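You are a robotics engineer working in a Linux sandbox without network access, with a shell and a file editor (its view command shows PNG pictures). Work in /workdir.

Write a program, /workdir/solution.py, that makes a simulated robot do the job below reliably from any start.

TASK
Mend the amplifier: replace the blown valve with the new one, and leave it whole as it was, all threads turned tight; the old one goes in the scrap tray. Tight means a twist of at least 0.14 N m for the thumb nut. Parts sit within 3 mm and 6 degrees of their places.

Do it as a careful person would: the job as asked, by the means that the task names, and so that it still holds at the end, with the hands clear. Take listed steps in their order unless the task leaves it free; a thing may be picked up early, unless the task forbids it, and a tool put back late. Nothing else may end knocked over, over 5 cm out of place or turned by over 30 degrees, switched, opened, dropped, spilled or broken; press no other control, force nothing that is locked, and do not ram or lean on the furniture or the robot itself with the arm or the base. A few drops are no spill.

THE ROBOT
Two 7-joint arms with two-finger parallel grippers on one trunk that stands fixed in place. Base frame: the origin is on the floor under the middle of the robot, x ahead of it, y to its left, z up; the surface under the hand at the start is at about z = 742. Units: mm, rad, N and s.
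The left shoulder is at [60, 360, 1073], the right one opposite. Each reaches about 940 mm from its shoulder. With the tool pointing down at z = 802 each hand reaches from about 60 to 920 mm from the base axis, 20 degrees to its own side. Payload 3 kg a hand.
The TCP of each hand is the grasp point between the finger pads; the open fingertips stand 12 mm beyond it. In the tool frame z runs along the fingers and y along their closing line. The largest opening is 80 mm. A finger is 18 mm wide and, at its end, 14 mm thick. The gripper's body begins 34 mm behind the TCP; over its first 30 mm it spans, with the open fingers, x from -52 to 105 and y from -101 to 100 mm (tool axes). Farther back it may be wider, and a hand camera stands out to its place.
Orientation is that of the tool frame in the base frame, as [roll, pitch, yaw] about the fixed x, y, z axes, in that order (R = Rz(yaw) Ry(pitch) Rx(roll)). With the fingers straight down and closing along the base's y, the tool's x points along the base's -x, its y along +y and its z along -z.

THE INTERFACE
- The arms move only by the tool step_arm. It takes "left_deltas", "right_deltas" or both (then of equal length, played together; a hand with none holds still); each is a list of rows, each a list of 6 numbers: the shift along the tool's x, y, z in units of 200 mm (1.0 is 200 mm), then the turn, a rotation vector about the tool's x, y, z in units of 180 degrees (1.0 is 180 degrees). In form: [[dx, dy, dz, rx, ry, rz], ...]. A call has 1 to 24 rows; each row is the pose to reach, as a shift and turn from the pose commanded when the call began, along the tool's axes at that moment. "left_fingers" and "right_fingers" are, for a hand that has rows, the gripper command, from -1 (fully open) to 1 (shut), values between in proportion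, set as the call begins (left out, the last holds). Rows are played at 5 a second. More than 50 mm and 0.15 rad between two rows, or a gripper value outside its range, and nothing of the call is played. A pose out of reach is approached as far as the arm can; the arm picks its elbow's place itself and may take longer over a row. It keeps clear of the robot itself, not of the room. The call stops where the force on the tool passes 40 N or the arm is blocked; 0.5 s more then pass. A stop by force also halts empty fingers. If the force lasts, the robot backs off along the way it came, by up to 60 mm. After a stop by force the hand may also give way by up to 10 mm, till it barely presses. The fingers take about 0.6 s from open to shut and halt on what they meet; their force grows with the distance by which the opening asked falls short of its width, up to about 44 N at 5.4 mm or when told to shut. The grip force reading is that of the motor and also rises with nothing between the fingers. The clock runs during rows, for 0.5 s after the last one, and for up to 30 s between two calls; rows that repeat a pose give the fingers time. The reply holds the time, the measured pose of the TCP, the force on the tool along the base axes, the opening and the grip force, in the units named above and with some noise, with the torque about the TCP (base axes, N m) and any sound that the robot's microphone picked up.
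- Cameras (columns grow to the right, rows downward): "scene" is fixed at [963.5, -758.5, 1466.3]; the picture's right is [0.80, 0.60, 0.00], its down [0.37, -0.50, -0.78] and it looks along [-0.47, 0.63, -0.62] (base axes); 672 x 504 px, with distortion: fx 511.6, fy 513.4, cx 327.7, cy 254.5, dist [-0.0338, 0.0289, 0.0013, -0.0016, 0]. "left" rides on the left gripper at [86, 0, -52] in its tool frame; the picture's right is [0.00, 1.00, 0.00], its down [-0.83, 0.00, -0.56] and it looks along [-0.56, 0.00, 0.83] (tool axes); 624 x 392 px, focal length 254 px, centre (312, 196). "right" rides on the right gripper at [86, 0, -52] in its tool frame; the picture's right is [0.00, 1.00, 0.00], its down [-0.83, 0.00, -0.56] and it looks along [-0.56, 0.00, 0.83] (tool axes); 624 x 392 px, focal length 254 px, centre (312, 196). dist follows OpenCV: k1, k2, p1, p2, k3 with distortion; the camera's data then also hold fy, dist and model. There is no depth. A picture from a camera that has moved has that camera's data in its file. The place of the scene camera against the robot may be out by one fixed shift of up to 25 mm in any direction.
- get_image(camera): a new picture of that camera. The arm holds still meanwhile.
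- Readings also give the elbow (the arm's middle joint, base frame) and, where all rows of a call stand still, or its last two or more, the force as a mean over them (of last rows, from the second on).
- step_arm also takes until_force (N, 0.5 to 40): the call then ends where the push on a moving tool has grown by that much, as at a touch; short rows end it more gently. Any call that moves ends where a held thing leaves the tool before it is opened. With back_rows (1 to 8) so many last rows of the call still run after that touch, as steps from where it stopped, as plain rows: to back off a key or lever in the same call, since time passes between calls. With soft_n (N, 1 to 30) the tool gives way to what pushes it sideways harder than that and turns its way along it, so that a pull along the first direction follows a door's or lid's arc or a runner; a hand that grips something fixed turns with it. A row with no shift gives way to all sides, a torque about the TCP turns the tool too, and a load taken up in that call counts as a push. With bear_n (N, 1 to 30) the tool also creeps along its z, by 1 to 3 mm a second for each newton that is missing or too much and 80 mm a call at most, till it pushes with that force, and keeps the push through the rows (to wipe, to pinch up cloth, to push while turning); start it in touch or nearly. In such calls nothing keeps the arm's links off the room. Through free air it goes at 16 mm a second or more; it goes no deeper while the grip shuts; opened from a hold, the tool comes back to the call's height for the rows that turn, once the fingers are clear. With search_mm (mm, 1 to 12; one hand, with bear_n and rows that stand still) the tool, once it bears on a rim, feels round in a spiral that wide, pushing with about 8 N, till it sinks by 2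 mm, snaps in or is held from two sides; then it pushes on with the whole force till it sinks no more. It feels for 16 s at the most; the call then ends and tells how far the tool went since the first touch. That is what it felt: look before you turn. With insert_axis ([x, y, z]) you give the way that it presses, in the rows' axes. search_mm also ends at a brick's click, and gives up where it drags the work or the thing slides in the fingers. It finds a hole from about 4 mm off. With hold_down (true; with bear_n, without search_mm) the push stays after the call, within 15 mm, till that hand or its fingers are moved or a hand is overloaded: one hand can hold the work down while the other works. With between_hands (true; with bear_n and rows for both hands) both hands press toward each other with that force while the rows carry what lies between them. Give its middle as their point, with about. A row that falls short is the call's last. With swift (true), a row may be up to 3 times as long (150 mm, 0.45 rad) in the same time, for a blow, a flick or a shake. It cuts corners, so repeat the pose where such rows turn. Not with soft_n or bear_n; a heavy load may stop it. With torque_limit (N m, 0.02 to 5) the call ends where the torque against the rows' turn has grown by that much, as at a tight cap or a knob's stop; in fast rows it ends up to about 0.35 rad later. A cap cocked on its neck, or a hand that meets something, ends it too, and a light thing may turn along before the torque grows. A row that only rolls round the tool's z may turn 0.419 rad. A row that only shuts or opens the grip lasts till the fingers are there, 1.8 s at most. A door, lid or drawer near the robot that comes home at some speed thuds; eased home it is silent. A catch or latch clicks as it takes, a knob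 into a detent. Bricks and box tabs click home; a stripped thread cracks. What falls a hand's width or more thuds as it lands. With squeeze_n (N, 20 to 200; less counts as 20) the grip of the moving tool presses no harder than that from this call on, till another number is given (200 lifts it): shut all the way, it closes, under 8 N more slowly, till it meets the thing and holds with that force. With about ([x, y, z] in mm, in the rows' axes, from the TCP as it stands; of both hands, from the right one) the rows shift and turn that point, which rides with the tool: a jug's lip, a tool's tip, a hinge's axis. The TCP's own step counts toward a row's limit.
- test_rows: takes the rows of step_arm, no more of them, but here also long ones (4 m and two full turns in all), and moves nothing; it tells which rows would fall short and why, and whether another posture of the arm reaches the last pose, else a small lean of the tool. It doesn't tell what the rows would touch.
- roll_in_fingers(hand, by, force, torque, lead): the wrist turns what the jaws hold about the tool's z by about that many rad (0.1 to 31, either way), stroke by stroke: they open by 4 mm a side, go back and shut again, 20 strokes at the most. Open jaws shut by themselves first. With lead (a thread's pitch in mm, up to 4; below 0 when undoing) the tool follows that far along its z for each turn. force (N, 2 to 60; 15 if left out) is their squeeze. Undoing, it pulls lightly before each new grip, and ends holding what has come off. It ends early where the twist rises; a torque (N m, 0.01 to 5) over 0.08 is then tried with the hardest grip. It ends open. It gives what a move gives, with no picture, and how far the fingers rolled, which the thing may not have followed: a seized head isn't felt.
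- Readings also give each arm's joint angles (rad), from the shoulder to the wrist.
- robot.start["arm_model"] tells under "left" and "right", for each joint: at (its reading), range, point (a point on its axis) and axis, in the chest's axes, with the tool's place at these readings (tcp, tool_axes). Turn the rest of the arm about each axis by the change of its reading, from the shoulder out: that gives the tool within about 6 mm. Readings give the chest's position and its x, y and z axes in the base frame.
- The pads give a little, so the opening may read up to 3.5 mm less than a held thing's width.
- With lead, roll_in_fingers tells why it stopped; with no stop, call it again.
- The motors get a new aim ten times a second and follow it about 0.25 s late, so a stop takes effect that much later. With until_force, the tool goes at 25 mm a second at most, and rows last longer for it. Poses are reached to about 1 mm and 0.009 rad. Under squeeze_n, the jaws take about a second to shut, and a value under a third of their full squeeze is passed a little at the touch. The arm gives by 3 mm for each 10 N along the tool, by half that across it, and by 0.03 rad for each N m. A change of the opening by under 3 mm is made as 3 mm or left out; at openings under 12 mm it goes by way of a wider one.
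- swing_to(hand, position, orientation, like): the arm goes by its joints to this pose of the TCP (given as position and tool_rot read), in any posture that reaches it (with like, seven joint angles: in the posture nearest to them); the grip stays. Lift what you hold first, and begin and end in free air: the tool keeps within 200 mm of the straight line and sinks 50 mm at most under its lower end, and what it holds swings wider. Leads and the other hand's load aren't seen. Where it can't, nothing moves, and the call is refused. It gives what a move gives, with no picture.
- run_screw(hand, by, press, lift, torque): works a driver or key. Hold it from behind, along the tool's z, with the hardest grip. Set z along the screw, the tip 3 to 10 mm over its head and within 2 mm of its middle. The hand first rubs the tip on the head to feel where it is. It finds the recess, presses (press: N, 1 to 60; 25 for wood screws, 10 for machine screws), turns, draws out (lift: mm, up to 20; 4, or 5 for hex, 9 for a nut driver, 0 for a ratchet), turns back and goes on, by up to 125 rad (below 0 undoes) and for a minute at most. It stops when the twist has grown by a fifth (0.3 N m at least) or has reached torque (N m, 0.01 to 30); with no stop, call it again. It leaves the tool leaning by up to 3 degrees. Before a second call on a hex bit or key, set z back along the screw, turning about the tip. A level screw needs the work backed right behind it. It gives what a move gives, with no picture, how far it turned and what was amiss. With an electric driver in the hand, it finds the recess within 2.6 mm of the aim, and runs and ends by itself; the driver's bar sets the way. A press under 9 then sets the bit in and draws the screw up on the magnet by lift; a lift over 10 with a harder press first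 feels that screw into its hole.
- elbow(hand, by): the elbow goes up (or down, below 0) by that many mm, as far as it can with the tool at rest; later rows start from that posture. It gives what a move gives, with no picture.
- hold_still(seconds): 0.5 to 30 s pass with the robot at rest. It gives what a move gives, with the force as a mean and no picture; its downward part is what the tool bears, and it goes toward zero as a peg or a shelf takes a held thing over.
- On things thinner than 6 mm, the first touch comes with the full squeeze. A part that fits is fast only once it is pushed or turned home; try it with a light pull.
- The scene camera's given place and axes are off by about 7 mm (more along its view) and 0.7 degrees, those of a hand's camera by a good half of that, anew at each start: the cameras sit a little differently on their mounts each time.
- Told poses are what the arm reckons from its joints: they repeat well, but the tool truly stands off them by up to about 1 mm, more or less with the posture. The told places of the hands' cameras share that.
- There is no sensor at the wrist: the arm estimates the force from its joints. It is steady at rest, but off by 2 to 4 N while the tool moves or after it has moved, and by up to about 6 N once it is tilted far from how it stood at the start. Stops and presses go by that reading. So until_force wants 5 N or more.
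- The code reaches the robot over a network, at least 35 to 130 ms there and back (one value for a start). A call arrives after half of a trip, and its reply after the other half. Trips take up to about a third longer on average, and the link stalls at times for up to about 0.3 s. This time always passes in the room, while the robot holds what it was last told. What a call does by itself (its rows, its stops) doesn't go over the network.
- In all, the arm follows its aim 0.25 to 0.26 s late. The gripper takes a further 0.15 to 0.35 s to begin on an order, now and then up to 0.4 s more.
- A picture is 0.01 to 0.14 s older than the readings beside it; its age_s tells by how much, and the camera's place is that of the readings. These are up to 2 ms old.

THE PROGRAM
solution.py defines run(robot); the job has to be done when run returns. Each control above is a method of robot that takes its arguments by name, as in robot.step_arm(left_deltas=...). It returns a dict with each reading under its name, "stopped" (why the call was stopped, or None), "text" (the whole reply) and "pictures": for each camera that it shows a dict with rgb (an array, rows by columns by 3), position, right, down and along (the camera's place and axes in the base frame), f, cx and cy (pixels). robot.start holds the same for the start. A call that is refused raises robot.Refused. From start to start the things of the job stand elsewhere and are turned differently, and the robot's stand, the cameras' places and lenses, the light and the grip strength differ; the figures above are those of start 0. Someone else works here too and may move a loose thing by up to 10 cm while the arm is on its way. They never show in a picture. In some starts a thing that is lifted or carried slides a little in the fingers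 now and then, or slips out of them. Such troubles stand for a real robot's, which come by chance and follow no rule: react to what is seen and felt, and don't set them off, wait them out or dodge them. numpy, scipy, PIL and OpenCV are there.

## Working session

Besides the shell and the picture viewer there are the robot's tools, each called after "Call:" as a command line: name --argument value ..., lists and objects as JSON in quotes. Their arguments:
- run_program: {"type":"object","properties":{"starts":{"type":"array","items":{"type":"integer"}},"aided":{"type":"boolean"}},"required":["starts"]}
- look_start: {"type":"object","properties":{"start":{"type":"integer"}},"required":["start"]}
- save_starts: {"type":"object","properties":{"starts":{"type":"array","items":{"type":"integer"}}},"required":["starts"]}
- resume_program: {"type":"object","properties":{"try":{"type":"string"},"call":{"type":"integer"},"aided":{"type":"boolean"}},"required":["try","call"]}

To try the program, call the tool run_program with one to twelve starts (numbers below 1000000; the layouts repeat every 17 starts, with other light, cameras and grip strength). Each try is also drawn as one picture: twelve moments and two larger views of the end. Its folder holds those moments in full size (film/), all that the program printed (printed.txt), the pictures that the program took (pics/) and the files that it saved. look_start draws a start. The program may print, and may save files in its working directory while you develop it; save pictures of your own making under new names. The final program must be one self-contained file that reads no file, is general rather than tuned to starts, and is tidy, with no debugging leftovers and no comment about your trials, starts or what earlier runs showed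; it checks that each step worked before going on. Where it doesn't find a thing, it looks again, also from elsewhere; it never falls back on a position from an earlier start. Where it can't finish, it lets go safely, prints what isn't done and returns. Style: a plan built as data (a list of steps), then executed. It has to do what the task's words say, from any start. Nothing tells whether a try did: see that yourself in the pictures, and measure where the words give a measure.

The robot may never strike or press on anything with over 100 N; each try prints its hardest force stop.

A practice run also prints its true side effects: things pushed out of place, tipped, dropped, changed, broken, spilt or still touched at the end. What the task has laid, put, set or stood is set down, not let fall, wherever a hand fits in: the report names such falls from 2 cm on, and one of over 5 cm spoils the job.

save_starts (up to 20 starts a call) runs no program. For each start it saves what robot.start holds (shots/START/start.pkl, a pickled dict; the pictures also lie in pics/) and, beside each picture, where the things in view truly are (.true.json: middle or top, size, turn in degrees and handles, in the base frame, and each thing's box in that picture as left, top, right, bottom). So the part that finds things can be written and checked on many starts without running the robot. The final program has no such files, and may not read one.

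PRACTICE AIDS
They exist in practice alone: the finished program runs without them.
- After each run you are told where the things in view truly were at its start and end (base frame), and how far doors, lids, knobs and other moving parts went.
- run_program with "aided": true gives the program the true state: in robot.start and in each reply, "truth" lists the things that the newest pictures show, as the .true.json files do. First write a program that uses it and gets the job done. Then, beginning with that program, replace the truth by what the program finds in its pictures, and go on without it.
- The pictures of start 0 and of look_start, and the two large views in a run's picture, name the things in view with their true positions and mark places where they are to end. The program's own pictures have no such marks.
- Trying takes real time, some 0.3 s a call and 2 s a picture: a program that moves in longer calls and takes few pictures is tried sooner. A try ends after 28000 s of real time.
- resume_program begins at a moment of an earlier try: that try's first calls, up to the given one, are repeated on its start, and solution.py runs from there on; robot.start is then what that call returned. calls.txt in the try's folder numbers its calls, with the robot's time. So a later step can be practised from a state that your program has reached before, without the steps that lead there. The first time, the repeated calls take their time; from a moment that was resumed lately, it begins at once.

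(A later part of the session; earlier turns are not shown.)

```bash
cd /workdir; ls; ls src src_v1 dev; cat mk.sh; wc -l src/*.py src_v1/*.py; cat src/a_base.py
```

```text
dev
mk.sh
pics
runs
shots
solution.py
src
src_v1
start0
summ.py
summ2.py
v
dev:
L.py
b1.py
b2.py
b3.py
b4.py
c1.py
c2.py
ds.py
e1.py
e10.py
e11.py
e12.py
e2.py
e3.py
e4.py
e5.py
e6.py
e7.py
e8.py
e9.py
ed.py
feat.py
fix.pkl
fix2.pkl
geo.py
ik.py
lg.sh
lib0.py
lib1.py
m1.py
m2.py
mont.py
obs.pkl
padfix.pkl
pads.py
show.py
t1.py
t2.py
t3.py
t4.py
t5.py
t6.py
x1.py
x2.py
x3.py

src:
a_base.py
b_see.py
c_arm.py
d_job.py
dbg.py
dbg_watch.py

src_v1:
a_base.py
b_see.py
c_arm.py
d_job.py
dbg.py
dbg_watch.py
#!/bin/bash
# usage: mk.sh [dbg]
cd /workdir
python - "$@" <<'PY'
import sys,glob
s='\n\n'.join(open(f).read().rstrip('\n')+'\n' for f in sorted(glob.glob('src/[a-z]_*.py')))
if len(sys.argv)>1:
    d=open('src/dbg.py').read().replace("exec(open('/workdir/src/dbg_watch.py').read()) if False else None\n#WATCH",open('src/dbg_watch.py').read())
    s+=d
    for f in sys.argv[2:]: s+='\n'+open(f).read()
open('solution.py','w').write(s)
compile(s,'solution.py','exec')
PY
   127 src/a_base.py
   455 src/b_see.py
   213 src/c_arm.py
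   697 src/d_job.py
    78 src/dbg.py
    17 src/dbg_watch.py
    99 src_v1/a_base.py
   437 src_v1/b_see.py
   213 src_v1/c_arm.py
   697 src_v1/d_job.py
    78 src_v1/dbg.py
    17 src_v1/dbg_watch.py
  3128 total
"""Replace the blown valve of the amplifier and put the amplifier together again.

Units are mm, rad, N and s in the robot's base frame. The steps of the job are listed in PLAN at the end of the file.
"""
import itertools
import math
import re
from collections import namedtuple

import cv2
import numpy as np
from scipy.ndimage import map_coordinates
from scipy.optimize import least_squares
from scipy.spatial.transform import Rotation

X, Y, Z = np.eye(3)
FLAT = np.array([1.0, 1.0, 0.0])
UPRIGHT, LYING, UPSIDE_DOWN = 0.0, math.pi / 2, math.pi

# Heights of the working surfaces, and one that clears the other things on the bench.
TABLE, MAT, BOARD, TALLEST = 740.0, 742.0, 750.0, 855.0

# The amplifier. Its frame lies under the socket, with x along the cage's strap and the front towards -y.
DECK, SEATED, STRAP, NUT_TOP, CAGE_TOP = 795.5, 797.0, 887.0, 900.0, 904.0
POST = 62.0
KEY_MARK = np.array([0.0, -32.8, DECK])

# The loose parts. Places on a valve are measured along it from the tip of its spigot.
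NUT_HEIGHT, NUT_WIDTH, CAGE_HEIGHT, CAGE_WIDTH, VALVE_LENGTH = 13.0, 22.0, 96.0, 46.0, 89.0
BASE_RADIUS, GLASS_RADIUS, BASE_FROM, BASE_TO = 16.0, 14.5, 14.0, 34.0

# Things to keep clear of, as blocks: the middle of the top, and half the length and the width.
CHASSIS_BLOCK = [-52, 0, DECK], [140, 70]
AMP_BLOCKS = [([0, -77, 780], [88, 8]), ([-99, -41, 849], [12, 12]), ([-95, 42, 846], [11, 11]),
              ([-152, 0, 858], [34, 62]), ([POST, 0, 894], [6, 6]), ([-POST, 0, 894], [6, 6])]
VALVE_BLOCKS = [([0, 0, SEATED + VALVE_LENGTH], [16, 16])]
CAGE_BLOCKS = [([0, 0, 0], [23, 23]), ([0, 0, NUT_TOP - CAGE_TOP], [73, 11])]
TRAY_BLOCKS = [([0, 0, 12], [60, 43])]


class Trouble(Exception):
    """A step did not work out, and has to be taken again."""


# ---------------------------------------------------------------------------------------------------- geometry

def turn(vector):
    return Rotation.from_rotvec(vector).as_matrix()


def turn_of(matrix):
    return Rotation.from_matrix(matrix).as_rotvec()


def norm(vector):
    return np.linalg.norm(vector, axis=-1)


def unit(vector):
    return np.asarray(vector, float) / max(np.linalg.norm(vector), 1e-9)


def wrap(angle):
    return (angle + math.pi) % math.tau - math.pi


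def heading(angle):
    return np.array([math.cos(angle), math.sin(angle), 0.0])


def bearing(vector):
    return math.atan2(vector[1], vector[0])


def level(point, z):
    return np.asarray(point, float) * FLAT + Z * z


def down(yaw, lean=0.0):
    """Tool axes with the fingers down and the camera looking towards yaw. A lean takes the wrist back from there."""
    return turn(Z * yaw) @ turn(-Y * lean) @ np.diag([-1.0, 1.0, -1.0])


def grid(centre, half, cell, yaw=0.0):
    """Level points round a centre; the first index runs along yaw."""
    a, b = (np.arange(-round(h / cell), round(h / cell) + 1) * cell for h in np.broadcast_to(half, 2))
    return centre + a[:, None, None] * heading(yaw) + b[None, :, None] * heading(yaw + math.pi / 2)


def ramp(value, zero, one):
    return np.clip((value - zero) / (one - zero), 0, 1).astype(np.float32)


class Place:
    """Where a thing is, how it is turned about the vertical, and how far its top is tilted that way."""

    def __init__(self, point, yaw=0.0, tilt=UPRIGHT):
        self.point, self.yaw, self.tilt = np.asarray(point, float), float(yaw), tilt
        self.axes = np.array([heading(yaw), heading(yaw + math.pi / 2), Z])

    def __call__(self, local):
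        return self.point + np.asarray(local, float) @ self.axes

    def local(self, point):
        return (np.asarray(point, float) - self.point) @ self.axes.T

    def apart(self, points):
        return norm((points - self.point) * FLAT)

    def blocks(self, blocks):
        return [Block(self(top), self.yaw, half) for top, half in blocks]


class Block(Place):
    """A box that reaches from its top down to the bench."""

    def __init__(self, top, yaw, half):
        super().__init__(top, yaw)
        self.half = np.asarray(half, float)

    def depth(self, points):
        """How far inside its sides the points lie."""
        return (self.half - np.abs(self.local(points)[..., :2])).min(-1)

    def corners(self, margin, foot):
        x, y = self.half + margin
        return self(list(itertools.product((-x, x), (-y, y), (margin, foot - self.point[2]))))
```

```bash
cd /workdir; cat src/b_see.py
```

```text
# ---------------------------------------------------------------------------------------------------- pictures

class Camera:
    """A pinhole camera. fix is the shift and the turn, in its own axes, from its told place to its true one."""

    def __init__(self, data, fix):
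        u, _, vt = np.linalg.svd(np.array([data["right"], data["down"], data["along"]], float).T)
        self.data = data
        self.axes = u @ vt @ turn(fix[3:])
        self.point = np.asarray(data["position"], float) + u @ vt @ fix[:3]
        self.focal, self.centre = data["f"], np.array([data["cx"], data["cy"]]) - 0.5

    def pixel(self, points):
        seen = (np.asarray(points, float) - self.point) @ self.axes
        return seen[..., :2] / np.maximum(seen[..., 2:], 1e-3) * self.focal + self.centre

    def ray(self, pixel):
        return self.axes @ np.append((pixel - self.centre) / self.focal, 1.0)

    def slide(self, point, z):
        """The point at height z that shows in the same place of the picture."""
        return self.point + (point - self.point) * (z - self.point[2]) / (point[2] - self.point[2])

    def sample(self, image, points):
        pixel = np.clip(self.pixel(points), -9, 9999).astype(np.float32)
        return cv2.remap(image, pixel[..., 0], pixel[..., 1], cv2.INTER_LINEAR)


class View(Camera):
    """A picture, with maps (0 to 1) of the materials that it shows. gain takes out the camera's colour cast."""

    def __init__(self, data, fix, gain=1.0):
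        super().__init__(data, fix)
        self.rgb = (data["rgb"] * gain).astype(np.float32)
        self.light = self.rgb.mean(2)
        r, g, b = cv2.split(np.log(cv2.GaussianBlur(self.rgb, (0, 0), 0.8) + 4))
        warm, yellow = r - g, g - b
        self.open = np.ones_like(self.light)
        self.open[int(self.centre[1] + 0.21 * self.focal):] = 0  # the rows that the hand's own fingers stand in
        self.green = self.open * ramp(warm, -0.15, -0.3) * ramp(yellow, 0.1, 0.2)
        self.red = self.open * ramp(warm - yellow, 0.3, 0.5)
        self.plywood = self.open * ramp(yellow - warm, 0.02, 0.1) * ramp(warm, 0.04, 0.12) * ramp(yellow, 0.22, 0.32)
        self.table = self.open * ramp(np.hypot(warm - 0.35, (yellow - 0.32) * 0.8), 0.2, 0.14)
        self.bare = np.max([self.green, self.plywood, self.table], 0)
        self.brass = ramp(yellow - warm, 0.33, 0.55) * ramp(warm, 0.0, 0.15)
        self.grey = ramp(np.hypot(warm - 0.03, yellow - 0.07), 0.4, 0.14)
        self.steel = self.open * self.grey
        self.dark = self.steel * ramp(self.light / np.median(self.light), 1.5, 0.95)

    def shows(self, material, points):
        points = np.asarray(points, float)
        return self.sample(getattr(self, material), points.reshape(len(points), -1, 3)).reshape(points.shape[:-1])

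    def blank(self, material, corners):
        """Wipe the body with these corners out of a material's map."""
        if np.all((corners - self.point) @ self.axes[:, 2] > 10):
            cv2.fillConvexPoly(getattr(self, material), cv2.convexHull(self.pixel(corners).astype(np.int32)), 0)

    def balance(self):
        """The gain that gives the green mat its usual colour."""
        mat = self.rgb[self.green > 0.9]
        if len(mat) < 3000:
            return 1.0
        r, g, b = np.median(mat, 0) + 4
        return np.clip([math.exp(-0.48) * g / r, 1.0, math.exp(-0.37) * g / b], 0.85, 1.18)


def read(image, pixels):
    return map_coordinates(image, [pixels[..., 1], pixels[..., 0]], order=1, mode="nearest")


def likeness(patch, pattern, mask=None):
    score = cv2.matchTemplate(patch, pattern, cv2.TM_CCOEFF_NORMED, mask=mask)
    return np.where(np.abs(score) <= 1.01, score, 0)


def summit(score):
    """Where a map is highest, in cells from its middle, and its value there."""
    i, j = np.unravel_index(score.argmax(), score.shape)
    if not (0 < i < score.shape[0] - 1 and 0 < j < score.shape[1] - 1):
        return np.zeros(3), 0.0
    di, dj = ((a - c) / (2 * (a - 2 * b + c) - 1e-9) for a, b, c in (score[i - 1:i + 2, j], score[i, j - 1:j + 2]))
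    return np.array([i + di - score.shape[0] // 2, j + dj - score.shape[1] // 2, 0.0]), float(score[i, j])


def best(fits):
    """The pair (place, score) with the highest score."""
    return max(fits, key=lambda fit: fit[1])


def find_mark(view, place, mark, reach, cell=0.25, image=None):
    """Look round place for a mark (radius, drawing) on a level face. Gives its place and the correlation."""
    radius, drawing = mark
    x, y, _ = np.moveaxis(grid(0, radius, cell), -1, 0)
    blur = 0.7 * norm(place.point - view.point) / view.focal / cell
    pattern = cv2.GaussianBlur(drawing(x, y).astype(np.float32), (0, 0), blur)
    patch = view.sample(view.light if image is None else image,
                        grid(place.point, round(radius / cell) * cell + reach, cell, place.yaw))
    shift, score = summit(likeness(patch, pattern, (np.hypot(x, y) <= radius).astype(np.float32)))
    return Place(place(shift * cell), place.yaw), score


DOTS = np.array([0 * X] + [13.0 * heading(math.pi / 8 + k * math.pi / 4) for k in range(8)])
ONE_DOT = 4.5, lambda x, y: np.hypot(x, y) > 2.25
ALL_DOTS = 19.0, lambda x, y: sum(np.hypot(x - a, y - b) < 2.25 for a, b, _ in DOTS) == 0
NEAR_DOTS = 13.0, lambda x, y: ALL_DOTS[1](x - 6, y)
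STRAP_HOLE = 7.0, lambda x, y: np.abs(np.hypot(x, y) - 4.5) < 0.5
NUT_HOLE = 8.0, lambda x, y: np.hypot(x, y) > 3.0
TRIANGLE = 11.0, lambda x, y: (y > -3.67) & (np.abs(x) < (7.33 - y) / 2)


def nut_shape(x, y, z):
    return (np.abs(z) < NUT_HEIGHT / 2) & (np.hypot(x, y) < np.where(z > -2.5, 11, 7.5))


def valve_shape(x, y, z, dome=0.8):
    along, out = z + VALVE_LENGTH / 2, np.hypot(x, y)
    glass = np.hypot(np.maximum(along - (VALVE_LENGTH - GLASS_RADIUS), 0), out) < GLASS_RADIUS
    return np.max([0.6 * ((along > 2) & (along <= BASE_FROM) & (out < 9)),
                   1.0 * ((along > BASE_FROM) & (along <= BASE_TO) & (out < BASE_RADIUS)),
                   0.3 * ((along > BASE_TO) & glass),
                   0.9 * ((along > 39) & (along < 70) & (out < 8)),
                   dome * ((along > 73) & glass)], 0)


def cage_shape(x, y, z):
    under, inside = CAGE_HEIGHT / 2 - z, (np.abs(z) < CAGE_HEIGHT / 2) & (np.hypot(x, y) < CAGE_WIDTH / 2)
    strap = (np.abs(under - 19) < 4.5) & (np.abs(x) < 10) & (np.abs(y) < 73)
    return np.maximum(inside * np.where(under < 22, 1.0, 0.5), strap)


def tray_shape(x, y, z):
    return np.hypot(np.maximum(np.abs(x) - 50, 0), np.maximum(np.abs(y) - 32.5, 0)) < 10


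# A loose thing: the material map that shows it, its half sizes, its density in that map, and the ways that it can
# rest, each a tilt with the range of turns that look different.
Look = namedtuple("Look", "name material half shape stances")
NUT = Look("thumb nut", "brass", (11, 11, 6.5), nut_shape, [(UPRIGHT, 0), (UPSIDE_DOWN, 0), (LYING, 360)])
NEW_VALVE = Look("new valve", "dark", (16, 16, 44.5), valve_shape, [(LYING, 360)])
OLD_VALVE = NEW_VALVE._replace(name="blown valve", shape=lambda x, y, z: valve_shape(x, y, z, 0.0))
CAGE = Look("cage", "steel", (23, 73, 48), cage_shape, [(UPRIGHT, 180), (LYING, 360)])
TRAY = Look("scrap tray", "red", (60, 42.5, 12), tray_shape, [(UPRIGHT, 180)])


def half_sizes(part, tilt):
    return np.array(part.half[::-1] if tilt == LYING else part.half)


def find_solid(views, part, place, reach, cell):
    """Shift place, by up to reach, to where the part's outline fits the views best. Also gives the correlation."""
    half, scores = half_sizes(part, place.tilt), []
    for view in views:
        slant = place.local(view.point)
        slant = slant / slant[2]
        size = np.round((half[:2] + np.abs(slant[:2]) * half[2] + 6) / cell) * cell
        layers = grid(0, size, cell) + slant * half[2] * np.linspace(-0.98, 0.98, 13)[:, None, None, None]
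        pattern = part.shape(*np.moveaxis(layers @ turn(Y * place.tilt), -1, 0)).max(0).astype(np.float32)
        patch = view.shows(part.material, grid(place.point, size + round(reach / cell) * cell, cell, place.yaw))
        scores.append(likeness(patch, cv2.GaussianBlur(pattern, (0, 0), 1.0)))
    shift, score = summit(np.mean(scores, 0))
    return Place(place(shift * cell), place.yaw, place.tilt), score


def fit_part(views, part, point, floor, raised=(0.0,)):
    """The part's middle and stance near point, resting on floor or so much over it. Also gives the correlation."""
    cell, fits = min(part.half[0] / 8, 2.0), []
    for (tilt, spread), up in itertools.product(part.stances, raised):
        middle = level(point, floor + up + half_sizes(part, tilt)[2])
        rough, _ = best(find_solid(views, part, Place(middle, yaw, tilt), 15 * cell, cell)
                        for yaw in np.radians(range(0, spread + 1, 12)))
        place, score = best(find_solid(views, part, Place(rough.point, rough.yaw + more, tilt), 3 * cell, cell / 2)
                            for more in np.radians(range(-10, 11, 2) if spread else [0]))
        fits.append((place, score - 0.002 * up))
    return best(fits)


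def peaks(image, radius, count):
    """The cells of the strongest blobs of about this radius."""
    image = cv2.GaussianBlur(image, (0, 0), radius / 1.5)
    for _ in range(count):
        cell = np.unravel_index(image.argmax(), image.shape)
        if image[cell] < 0.15:
            return
        yield cell
        cv2.circle(image, (int(cell[1]), int(cell[0])), int(2 * radius), 0, -1)


def pad_edges():
    """Points on the outline of the two open finger pads in the tool frame, with each edge's direction and outer side."""
    near, far, root, tip, back = 7.1, -12.7, -3.4, 11.1, 51.0
    edges = (([near, 44, tip], [near, back - 1.5, tip], Z), ([near, back, tip - 3], [near, back, root + 3], Y),
             ([near - 3, back, root], [far + 3, back, root], Y), ([far, back - 1.5, root], [far, 44, root], -X))
    rows = []
    for side in (1, -1):
        for edge in edges:
            a, b, outward = np.array(edge) * [1, side, 1]
            rows += [(a + (b - a) * t, unit(b - a), outward) for t in np.linspace(0, 1, 6)]
    return np.moveaxis(np.array(rows), 1, 0)


class PadFit:
    """What a picture of the open fingers tells about the place of the hand's camera."""

    def __init__(self, mount):
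        self.mount = mount
        self.points, along, outward = pad_edges()
        view = View(mount, np.zeros(6))
        middle = view.pixel(self.points)
        tangent = view.pixel(self.points + along) - middle
        across = tangent[:, ::-1] * [1, -1] / norm(tangent)[:, None]
        self.across = across * np.sign(((view.pixel(self.points + outward) - middle) * across).sum(1))[:, None]
        shift, image = np.zeros(3), np.log(view.light + 8)
        for span, step, gap in ((16, 1.0, 2.5), (1, 0.25, 1.5)):
            line = np.arange(-span, span + step / 2, step)
            shifts = shift + np.stack(np.meshgrid(line, line, line), -1).reshape(-1, 3)
            pixels, side = view.pixel(self.points[::2] - (shifts @ view.axes.T)[:, None]), self.across[::2] * gap
            score = np.clip(read(image, pixels + side) - read(image, pixels - side), -0.3, 0.6).mean(1)
            shift = shifts[score.argmax()]
        self.score, self.fix = score.max(), np.r_[shift, 0, 0, 0]
        pixels, steps = view.pixel(self.points - view.axes @ shift), np.arange(-3.5, 3.6, 0.25)
        profile = read(view.light, pixels[:, None] + steps[:, None] * self.across[:, None])
        rise = np.maximum(np.diff(profile), 0) ** 2
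        self.pixels = pixels + self.across * (rise @ (steps[1:] - 0.125) / (rise.sum(1) + 1e-9))[:, None]
        self.clear = profile[:, -1] > profile[:, 0] * 1.3
        self.fix = least_squares(self.misfit, self.fix, loss="soft_l1", x_scale="jac").x

    def misfit(self, fix):
        off = ((Camera(self.mount, fix).pixel(self.points) - self.pixels) * self.across).sum(1)
        return np.r_[off * self.clear / 1.2, fix / [4, 4, 4, 0.006, 0.006, 0.006]]


def find_amp(view):
    """The amplifier's rough place, from its brass posts, grey deck, dark transformers and key mark; or None."""
    cell, margin, centre, half = 3.0, 70, np.array([760.0, view.point[1], 0.0]), np.array([240.0, 450.0])

    def layer(image, z):
        return view.sample(image, grid(level(centre, z), half + margin * cell, cell))

    posts = np.mean([layer(view.brass, z) for z in (820, 835, 850, 865)], 0)
    posts -= cv2.blur(posts, (13, 13))
    clues = [(posts, 2.0, [(POST, 0), (-POST, 0)]),
             (layer(view.grey, DECK), 1.0, [(x, -56) for x in (-50, -10, 30, 72)] + [(72, -20), (-30, -30)]),
             (layer(view.dark, 845), 0.5, [(-150, 25), (-150, -35)]),
             (layer(view.grey, DECK), -0.5, [(105, -50), (105, 0), (105, 40)])]
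    found = []
    for yaw in np.radians(np.arange(-180, 1, 3)):
        total = 0
        for image, weight, spots in clues:
            for spot in spots:
                i, j = margin + np.round(turn(Z * yaw)[:2, :2] @ spot / cell).astype(int)
                total = total + weight / len(spots) * image[i:i - 2 * margin, j:j - 2 * margin]
        cells = np.unravel_index(total.argmax(), total.shape)
        found.append((total.max(), Place(centre + np.r_[np.array(cells) * cell - half, 0], yaw)))
    for score, amp in sorted(found, key=lambda item: -item[0])[:5]:
        mark, match = find_mark(view, Place(amp(KEY_MARK), amp.yaw), TRIANGLE, 20, 0.5)
        if score > 1.2 and match > 0.65:
            turned = [Place(Place(mark.point, amp.yaw + more)(-KEY_MARK), amp.yaw + more)
                      for more in np.radians(np.arange(-12, 12.1, 0.5))]
            shafts = np.array([[side * POST, 0, z] for side in (1, -1) for z in range(805, 880, 5)])
            brass = cv2.GaussianBlur(view.brass, (0, 0), 2)
            return max(turned, key=lambda place: read(brass, view.pixel(place(shafts))).mean())
    return None


def find_dots(view, place, reach):
    """The dots on the cage's top near place, allowing for a camera that is nearer or farther than told."""
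    return best(find_mark(view, Place(view.slide(place.point, place.point[2] + up), place.yaw), ALL_DOTS, reach, 0.5)
                for up in (0, -4, 4))


def amp_sightings(view, amp):
    """Pairs of a point of the closed amplifier and its pixel."""
    top, score = find_dots(view, Place(amp(Z * CAGE_TOP), amp.yaw), 16)
    if score < 0.7:
        return []
    marks = [(dot + Z * CAGE_TOP, ONE_DOT, 2, 0.75, view.light) for dot in DOTS]
    marks += [(X * side * POST + Z * NUT_TOP, NUT_HOLE, 8, 0.9, view.rgb[..., 0].copy()) for side in (1, -1)]
    marks += [(KEY_MARK, TRIANGLE, 8, 0.8, view.light)]
    pairs = []
    for point, mark, reach, least, image in marks:
        place, score = find_mark(view, Place(top(point - Z * CAGE_TOP), amp.yaw), mark, reach, image=image)
        if score > least:
            pairs.append((point, view.pixel(place.point)))
    return pairs


def fit_amp(sightings, amp, pads):
    """Fit the amplifier's place and the camera's fix to [(picture, pairs)]. Also gives the misfit in pixels."""
    def misfit(x):
        place = Place([x[6], x[7], 0], x[8])
        off = [Camera(data, x[:6]).pixel(place([p for p, _ in pairs])) - [q for _, q in pairs]
               for data, pairs in sightings if pairs]
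        return np.r_[np.concatenate(off).ravel() / 0.4, pads.misfit(x[:6])]

    fit = least_squares(misfit, np.r_[pads.fix, amp.point[:2], amp.yaw], loss="soft_l1", x_scale="jac")
    count = 2 * sum(len(pairs) for _, pairs in sightings)
    return Place([*fit.x[6:8], 0], fit.x[8]), fit.x[:6], 0.4 * math.sqrt(np.mean(fit.fun[:count] ** 2))


def fit_nut(view, point):
    """The top of an upright nut near point. On one that is upside down, the hole stands out further from the rim."""
    outline, score = find_solid([view], NUT, Place(point - Z * NUT_HEIGHT / 2), 15, 1.0)
    top = Place(outline(Z * NUT_HEIGHT / 2))
    hole, match = find_mark(view, top, NUT_HOLE, 5, image=view.rgb[..., 0].copy())
    beyond = view.slide(top.point + Z * 4, top.point[2]) - top.point
    hole.beyond = (hole.point - top.point) @ beyond / (beyond @ beyond)
    return hole, match if score > 0.5 and hole.beyond < 0.55 else 0.0


def fit_cage(view, point):
    """The cage's top near point, turned along its strap one way or the other."""
    top, score = best(find_mark(view, Place(point, yaw), ALL_DOTS, 30, 0.5) for yaw in np.radians(range(0, 45, 5)))
    arm = np.array([[x, y, STRAP - CAGE_TOP] for x in (-54, -46, -38, 38, 46, 54) for y in (-5, 0, 5)])
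    beside = np.array([[x, y, STRAP - CAGE_TOP] for x in (-66, -54, 54, 66) for y in (-14, 14)])
    grey = cv2.GaussianBlur(view.grey, (0, 0), 1.5)
    turned = [Place(top.point, top.yaw + k * math.pi / 4 + more)
              for k in range(4) for more in np.radians(np.arange(-5, 5.1, 0.5))]
    return max(turned, key=lambda place: read(grey, view.pixel(place(arm))).mean()
               - read(grey, view.pixel(place(beside))).mean()), score


def fit_held_cage(view, top):
    """The top of the cage in the fingers, from its nearer dots and the hole in its strap; top if they do not show."""
    image = np.log(cv2.GaussianBlur(view.light, (0, 0), 0.8) + 10)
    edges = np.sqrt(np.hypot(*np.gradient(image)))
    hole, hole_score = find_mark(view, Place(top([-POST, 0, STRAP - CAGE_TOP]), top.yaw), STRAP_HOLE, 7, image=edges)
    dots, dots_score = find_mark(view, Place(top(-6 * X), top.yaw), NEAR_DOTS, 18, 0.5)
    top.scores = hole_score, dots_score
    if hole_score < 0.4 or dots_score < 0.6:
        return top
    pairs = [[view.slide(mark.point, mark.point[2] + up) for mark in (hole, dots)] for up in np.arange(-12, 12, 0.1)]
    hole, dots = min(pairs, key=lambda pair: abs(norm((pair[1] - pair[0]) * FLAT) - (POST - 6)))
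    seen = Place(dots + 6 * unit((dots - hole) * FLAT), bearing(dots - hole))
    seen.scores = top.scores
    return seen


class Landmarks:
    """Patches of the amplifier's deck from one picture, by which later pictures tell how far it has moved."""

    SPOTS = np.array([KEY_MARK, [80, -62, DECK], [12, -70, DECK], [-28, -70, DECK], [-70, -70, DECK],
                      [-125, -55, DECK], [-180, -62, DECK]])
    HALF, CELL = 13, 0.5

    def __init__(self, view, amp):
        self.patches = [view.sample(view.light, grid(amp(spot), self.HALF, self.CELL, amp.yaw)) for spot in self.SPOTS]

    def follow(self, view, amp, reach=9):
        """The amplifier's place now, or None if it is not near amp."""
        pairs = []
        for spot, patch in zip(self.SPOTS, self.patches):
            area = view.sample(view.light, grid(amp(spot), self.HALF + reach, self.CELL, amp.yaw))
            shift, score = summit(likeness(area, patch))
            if score > 0.8:
                pairs.append((spot, amp(spot + shift * self.CELL)))
        if len(pairs) < 3:
            return None
        spots, seen = np.moveaxis(np.array(pairs), 1, 0)
        fit = least_squares(lambda x: (Place([x[0], x[1], 0], x[2])(spots) - seen)[:, :2].ravel(),
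                            np.r_[amp.point[:2], amp.yaw], loss="cauchy", f_scale=0.3, x_scale="jac")
        return Place([*fit.x[:2], 0], fit.x[2]) if np.median(np.abs(fit.fun)) < 0.5 else None


class Stripe:
    """The white stripe on the base of a valve whose spigot is near tip and whose top lies along axis."""

    def __init__(self, view, tip, axis):
        towards = view.point - tip - axis * ((view.point - tip) @ axis)
        front, across = unit(towards), np.cross(axis, unit(towards))
        image = np.log(cv2.GaussianBlur(view.light, (0, 0), 0.6) + 10)

        def skin(angle, along, aside, radius=BASE_RADIUS):
            out = np.cos(angle)[..., None] * front + np.sin(angle)[..., None] * across
            return read(image, view.pixel(tip + axis * along[..., None] + across * aside[..., None] + radius * out))

        edge = math.acos(BASE_RADIUS / norm(towards))
        asides = np.arange(-5, 5.01, 0.1)
        aside, along, angle = np.meshgrid(asides, np.arange(18.0, 30.1), [-edge, edge], indexing="ij")
        step = skin(angle, along, aside, BASE_RADIUS + 0.8) - skin(angle, along, aside, BASE_RADIUS - 0.8)
        outline = np.median(step, 1).sum(1)
        self.aside, self.outline = asides[outline.argmax()], outline.max()

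        angles, alongs = np.radians(np.arange(-88, 89.0)), np.arange(4, 44.1, 0.5)
        angle, along = np.meshgrid(angles, alongs, indexing="ij")
        flat = skin(angle, along, np.array(self.aside))
        ridge = flat[16:-16] - np.maximum(flat[:-32], flat[32:])
        ridge = cv2.blur(ridge, (1, 7))
        line = np.sort(np.lib.stride_tricks.sliding_window_view(ridge, 27, axis=1), axis=2)[..., :20].mean(2)
        i, j = np.unravel_index(line.argmax(), line.shape)
        self.score = float(line[i, j])
        near = slice(max(i - 8, 0), i + 9)
        weight = np.maximum(line[near, j] - self.score / 2, 1e-9)
        self.angle = float(angles[16:-16][near] @ weight / weight.sum())
        self.direction = math.cos(self.angle) * front + math.sin(self.angle) * across
        weight = np.maximum(line[i] - self.score * 0.7, 1e-9)
        self.along = float(alongs[13:-13] @ weight / weight.sum()) - (BASE_FROM + BASE_TO) / 2
        self.offset = across * self.aside


class Bench:
    """The mat, the job board on it, the leaflets behind it, and the bare surfaces that the first pictures show."""

    CELL, MIDDLE, HALF = 3.0, np.array([540.0, -150.0, 0.0]), np.array([360.0, 840.0])

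    def __init__(self, views, chassis):
        self.views = views
        self.points = grid(self.MIDDLE, self.HALF, self.CELL)
        self.mat = self.sheet(self.seen("green", level(self.points, MAT)), 150, MAT)
        if self.mat is None or self.mat.half.min() < 100:
            raise Trouble("I cannot see the mat")
        plywood = self.seen("plywood", level(self.points, BOARD)) & (self.mat.depth(self.points) > 3)
        self.board = self.sheet(plywood, 1500, BOARD)
        self.back = self.mat.corners(0, TABLE)[:, 0].max()
        ys, beside = np.arange(-900.0, 900.0, 5.0), chassis.corners(0, TABLE)[:, 1]
        hidden = ys[~self.seen("table", [[self.back + 30, y, TABLE] for y in ys])]
        self.gap = (min(hidden[hidden < beside.min() - 5].max(initial=-900) + 15, beside.min()),
                    max(hidden[hidden > beside.max() + 5].min(initial=900) - 15, beside.max()))

    def seen(self, material, points, views=None):
        return np.max([view.shows(material, points) for view in views or self.views], 0) > 0.5

    def sheet(self, mask, least, z):
        """The rectangle round the blobs of mask that have at least so many cells; or None."""
        mask = cv2.morphologyEx(mask.astype(np.uint8), cv2.MORPH_OPEN, np.ones((5, 5), np.uint8))
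        _, labels, stats, _ = cv2.connectedComponentsWithStats(mask, connectivity=4)
        points = self.points[(mask > 0) & (stats[labels, cv2.CC_STAT_AREA] >= least)]
        if len(points) == 0:
            return None
        middle, size, angle = cv2.minAreaRect(points[:, :2].astype(np.float32))
        return Block([*middle, z], math.radians(angle), np.array(size) / 2)

    def height(self, points):
        on_board = self.board is not None and self.board.depth(points) > 0
        return np.where(on_board, BOARD, np.where(self.mat.depth(points) > 0, MAT, TABLE))

    def room(self):
        """For each cell: how far it is to the edge of its own bare surface, and to anything that is not bare."""
        height = self.height(self.points)
        bare = [self.seen(material, level(self.points, z)) & (height == z)
                for material, z in (("table", TABLE), ("green", MAT), ("plywood", BOARD))]
        whole = cv2.morphologyEx(np.any(bare, 0).astype(np.uint8), cv2.MORPH_CLOSE, np.ones((5, 5), np.uint8))
        reach = [cv2.distanceTransform(np.pad(mask.astype(np.uint8), 1), cv2.DIST_L2, 5)[1:-1, 1:-1] * self.CELL
                 for mask in bare + [whole]]
        return np.max(reach[:3], 0), reach[3]

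    def empty(self, points, views):
        """Whether bare surface shows behind each point, or it is higher than the things that may stand there."""
        highest = np.where(self.mat.depth(points) > -10, BOARD + 2 * BASE_RADIUS + 3, TALLEST)
        return self.seen("bare", points, views) | (points[..., 2] > highest)

    def before_leaflets(self, points):
        """Whether each point keeps clear of the leaflets, which lean back from just behind the mat."""
        x, y, z = np.moveaxis(points, -1, 0)
        return (x < self.back + 0.45 * (z - TABLE)) | ((self.gap[0] < y) & (y < self.gap[1])) | (z > 1020)
```

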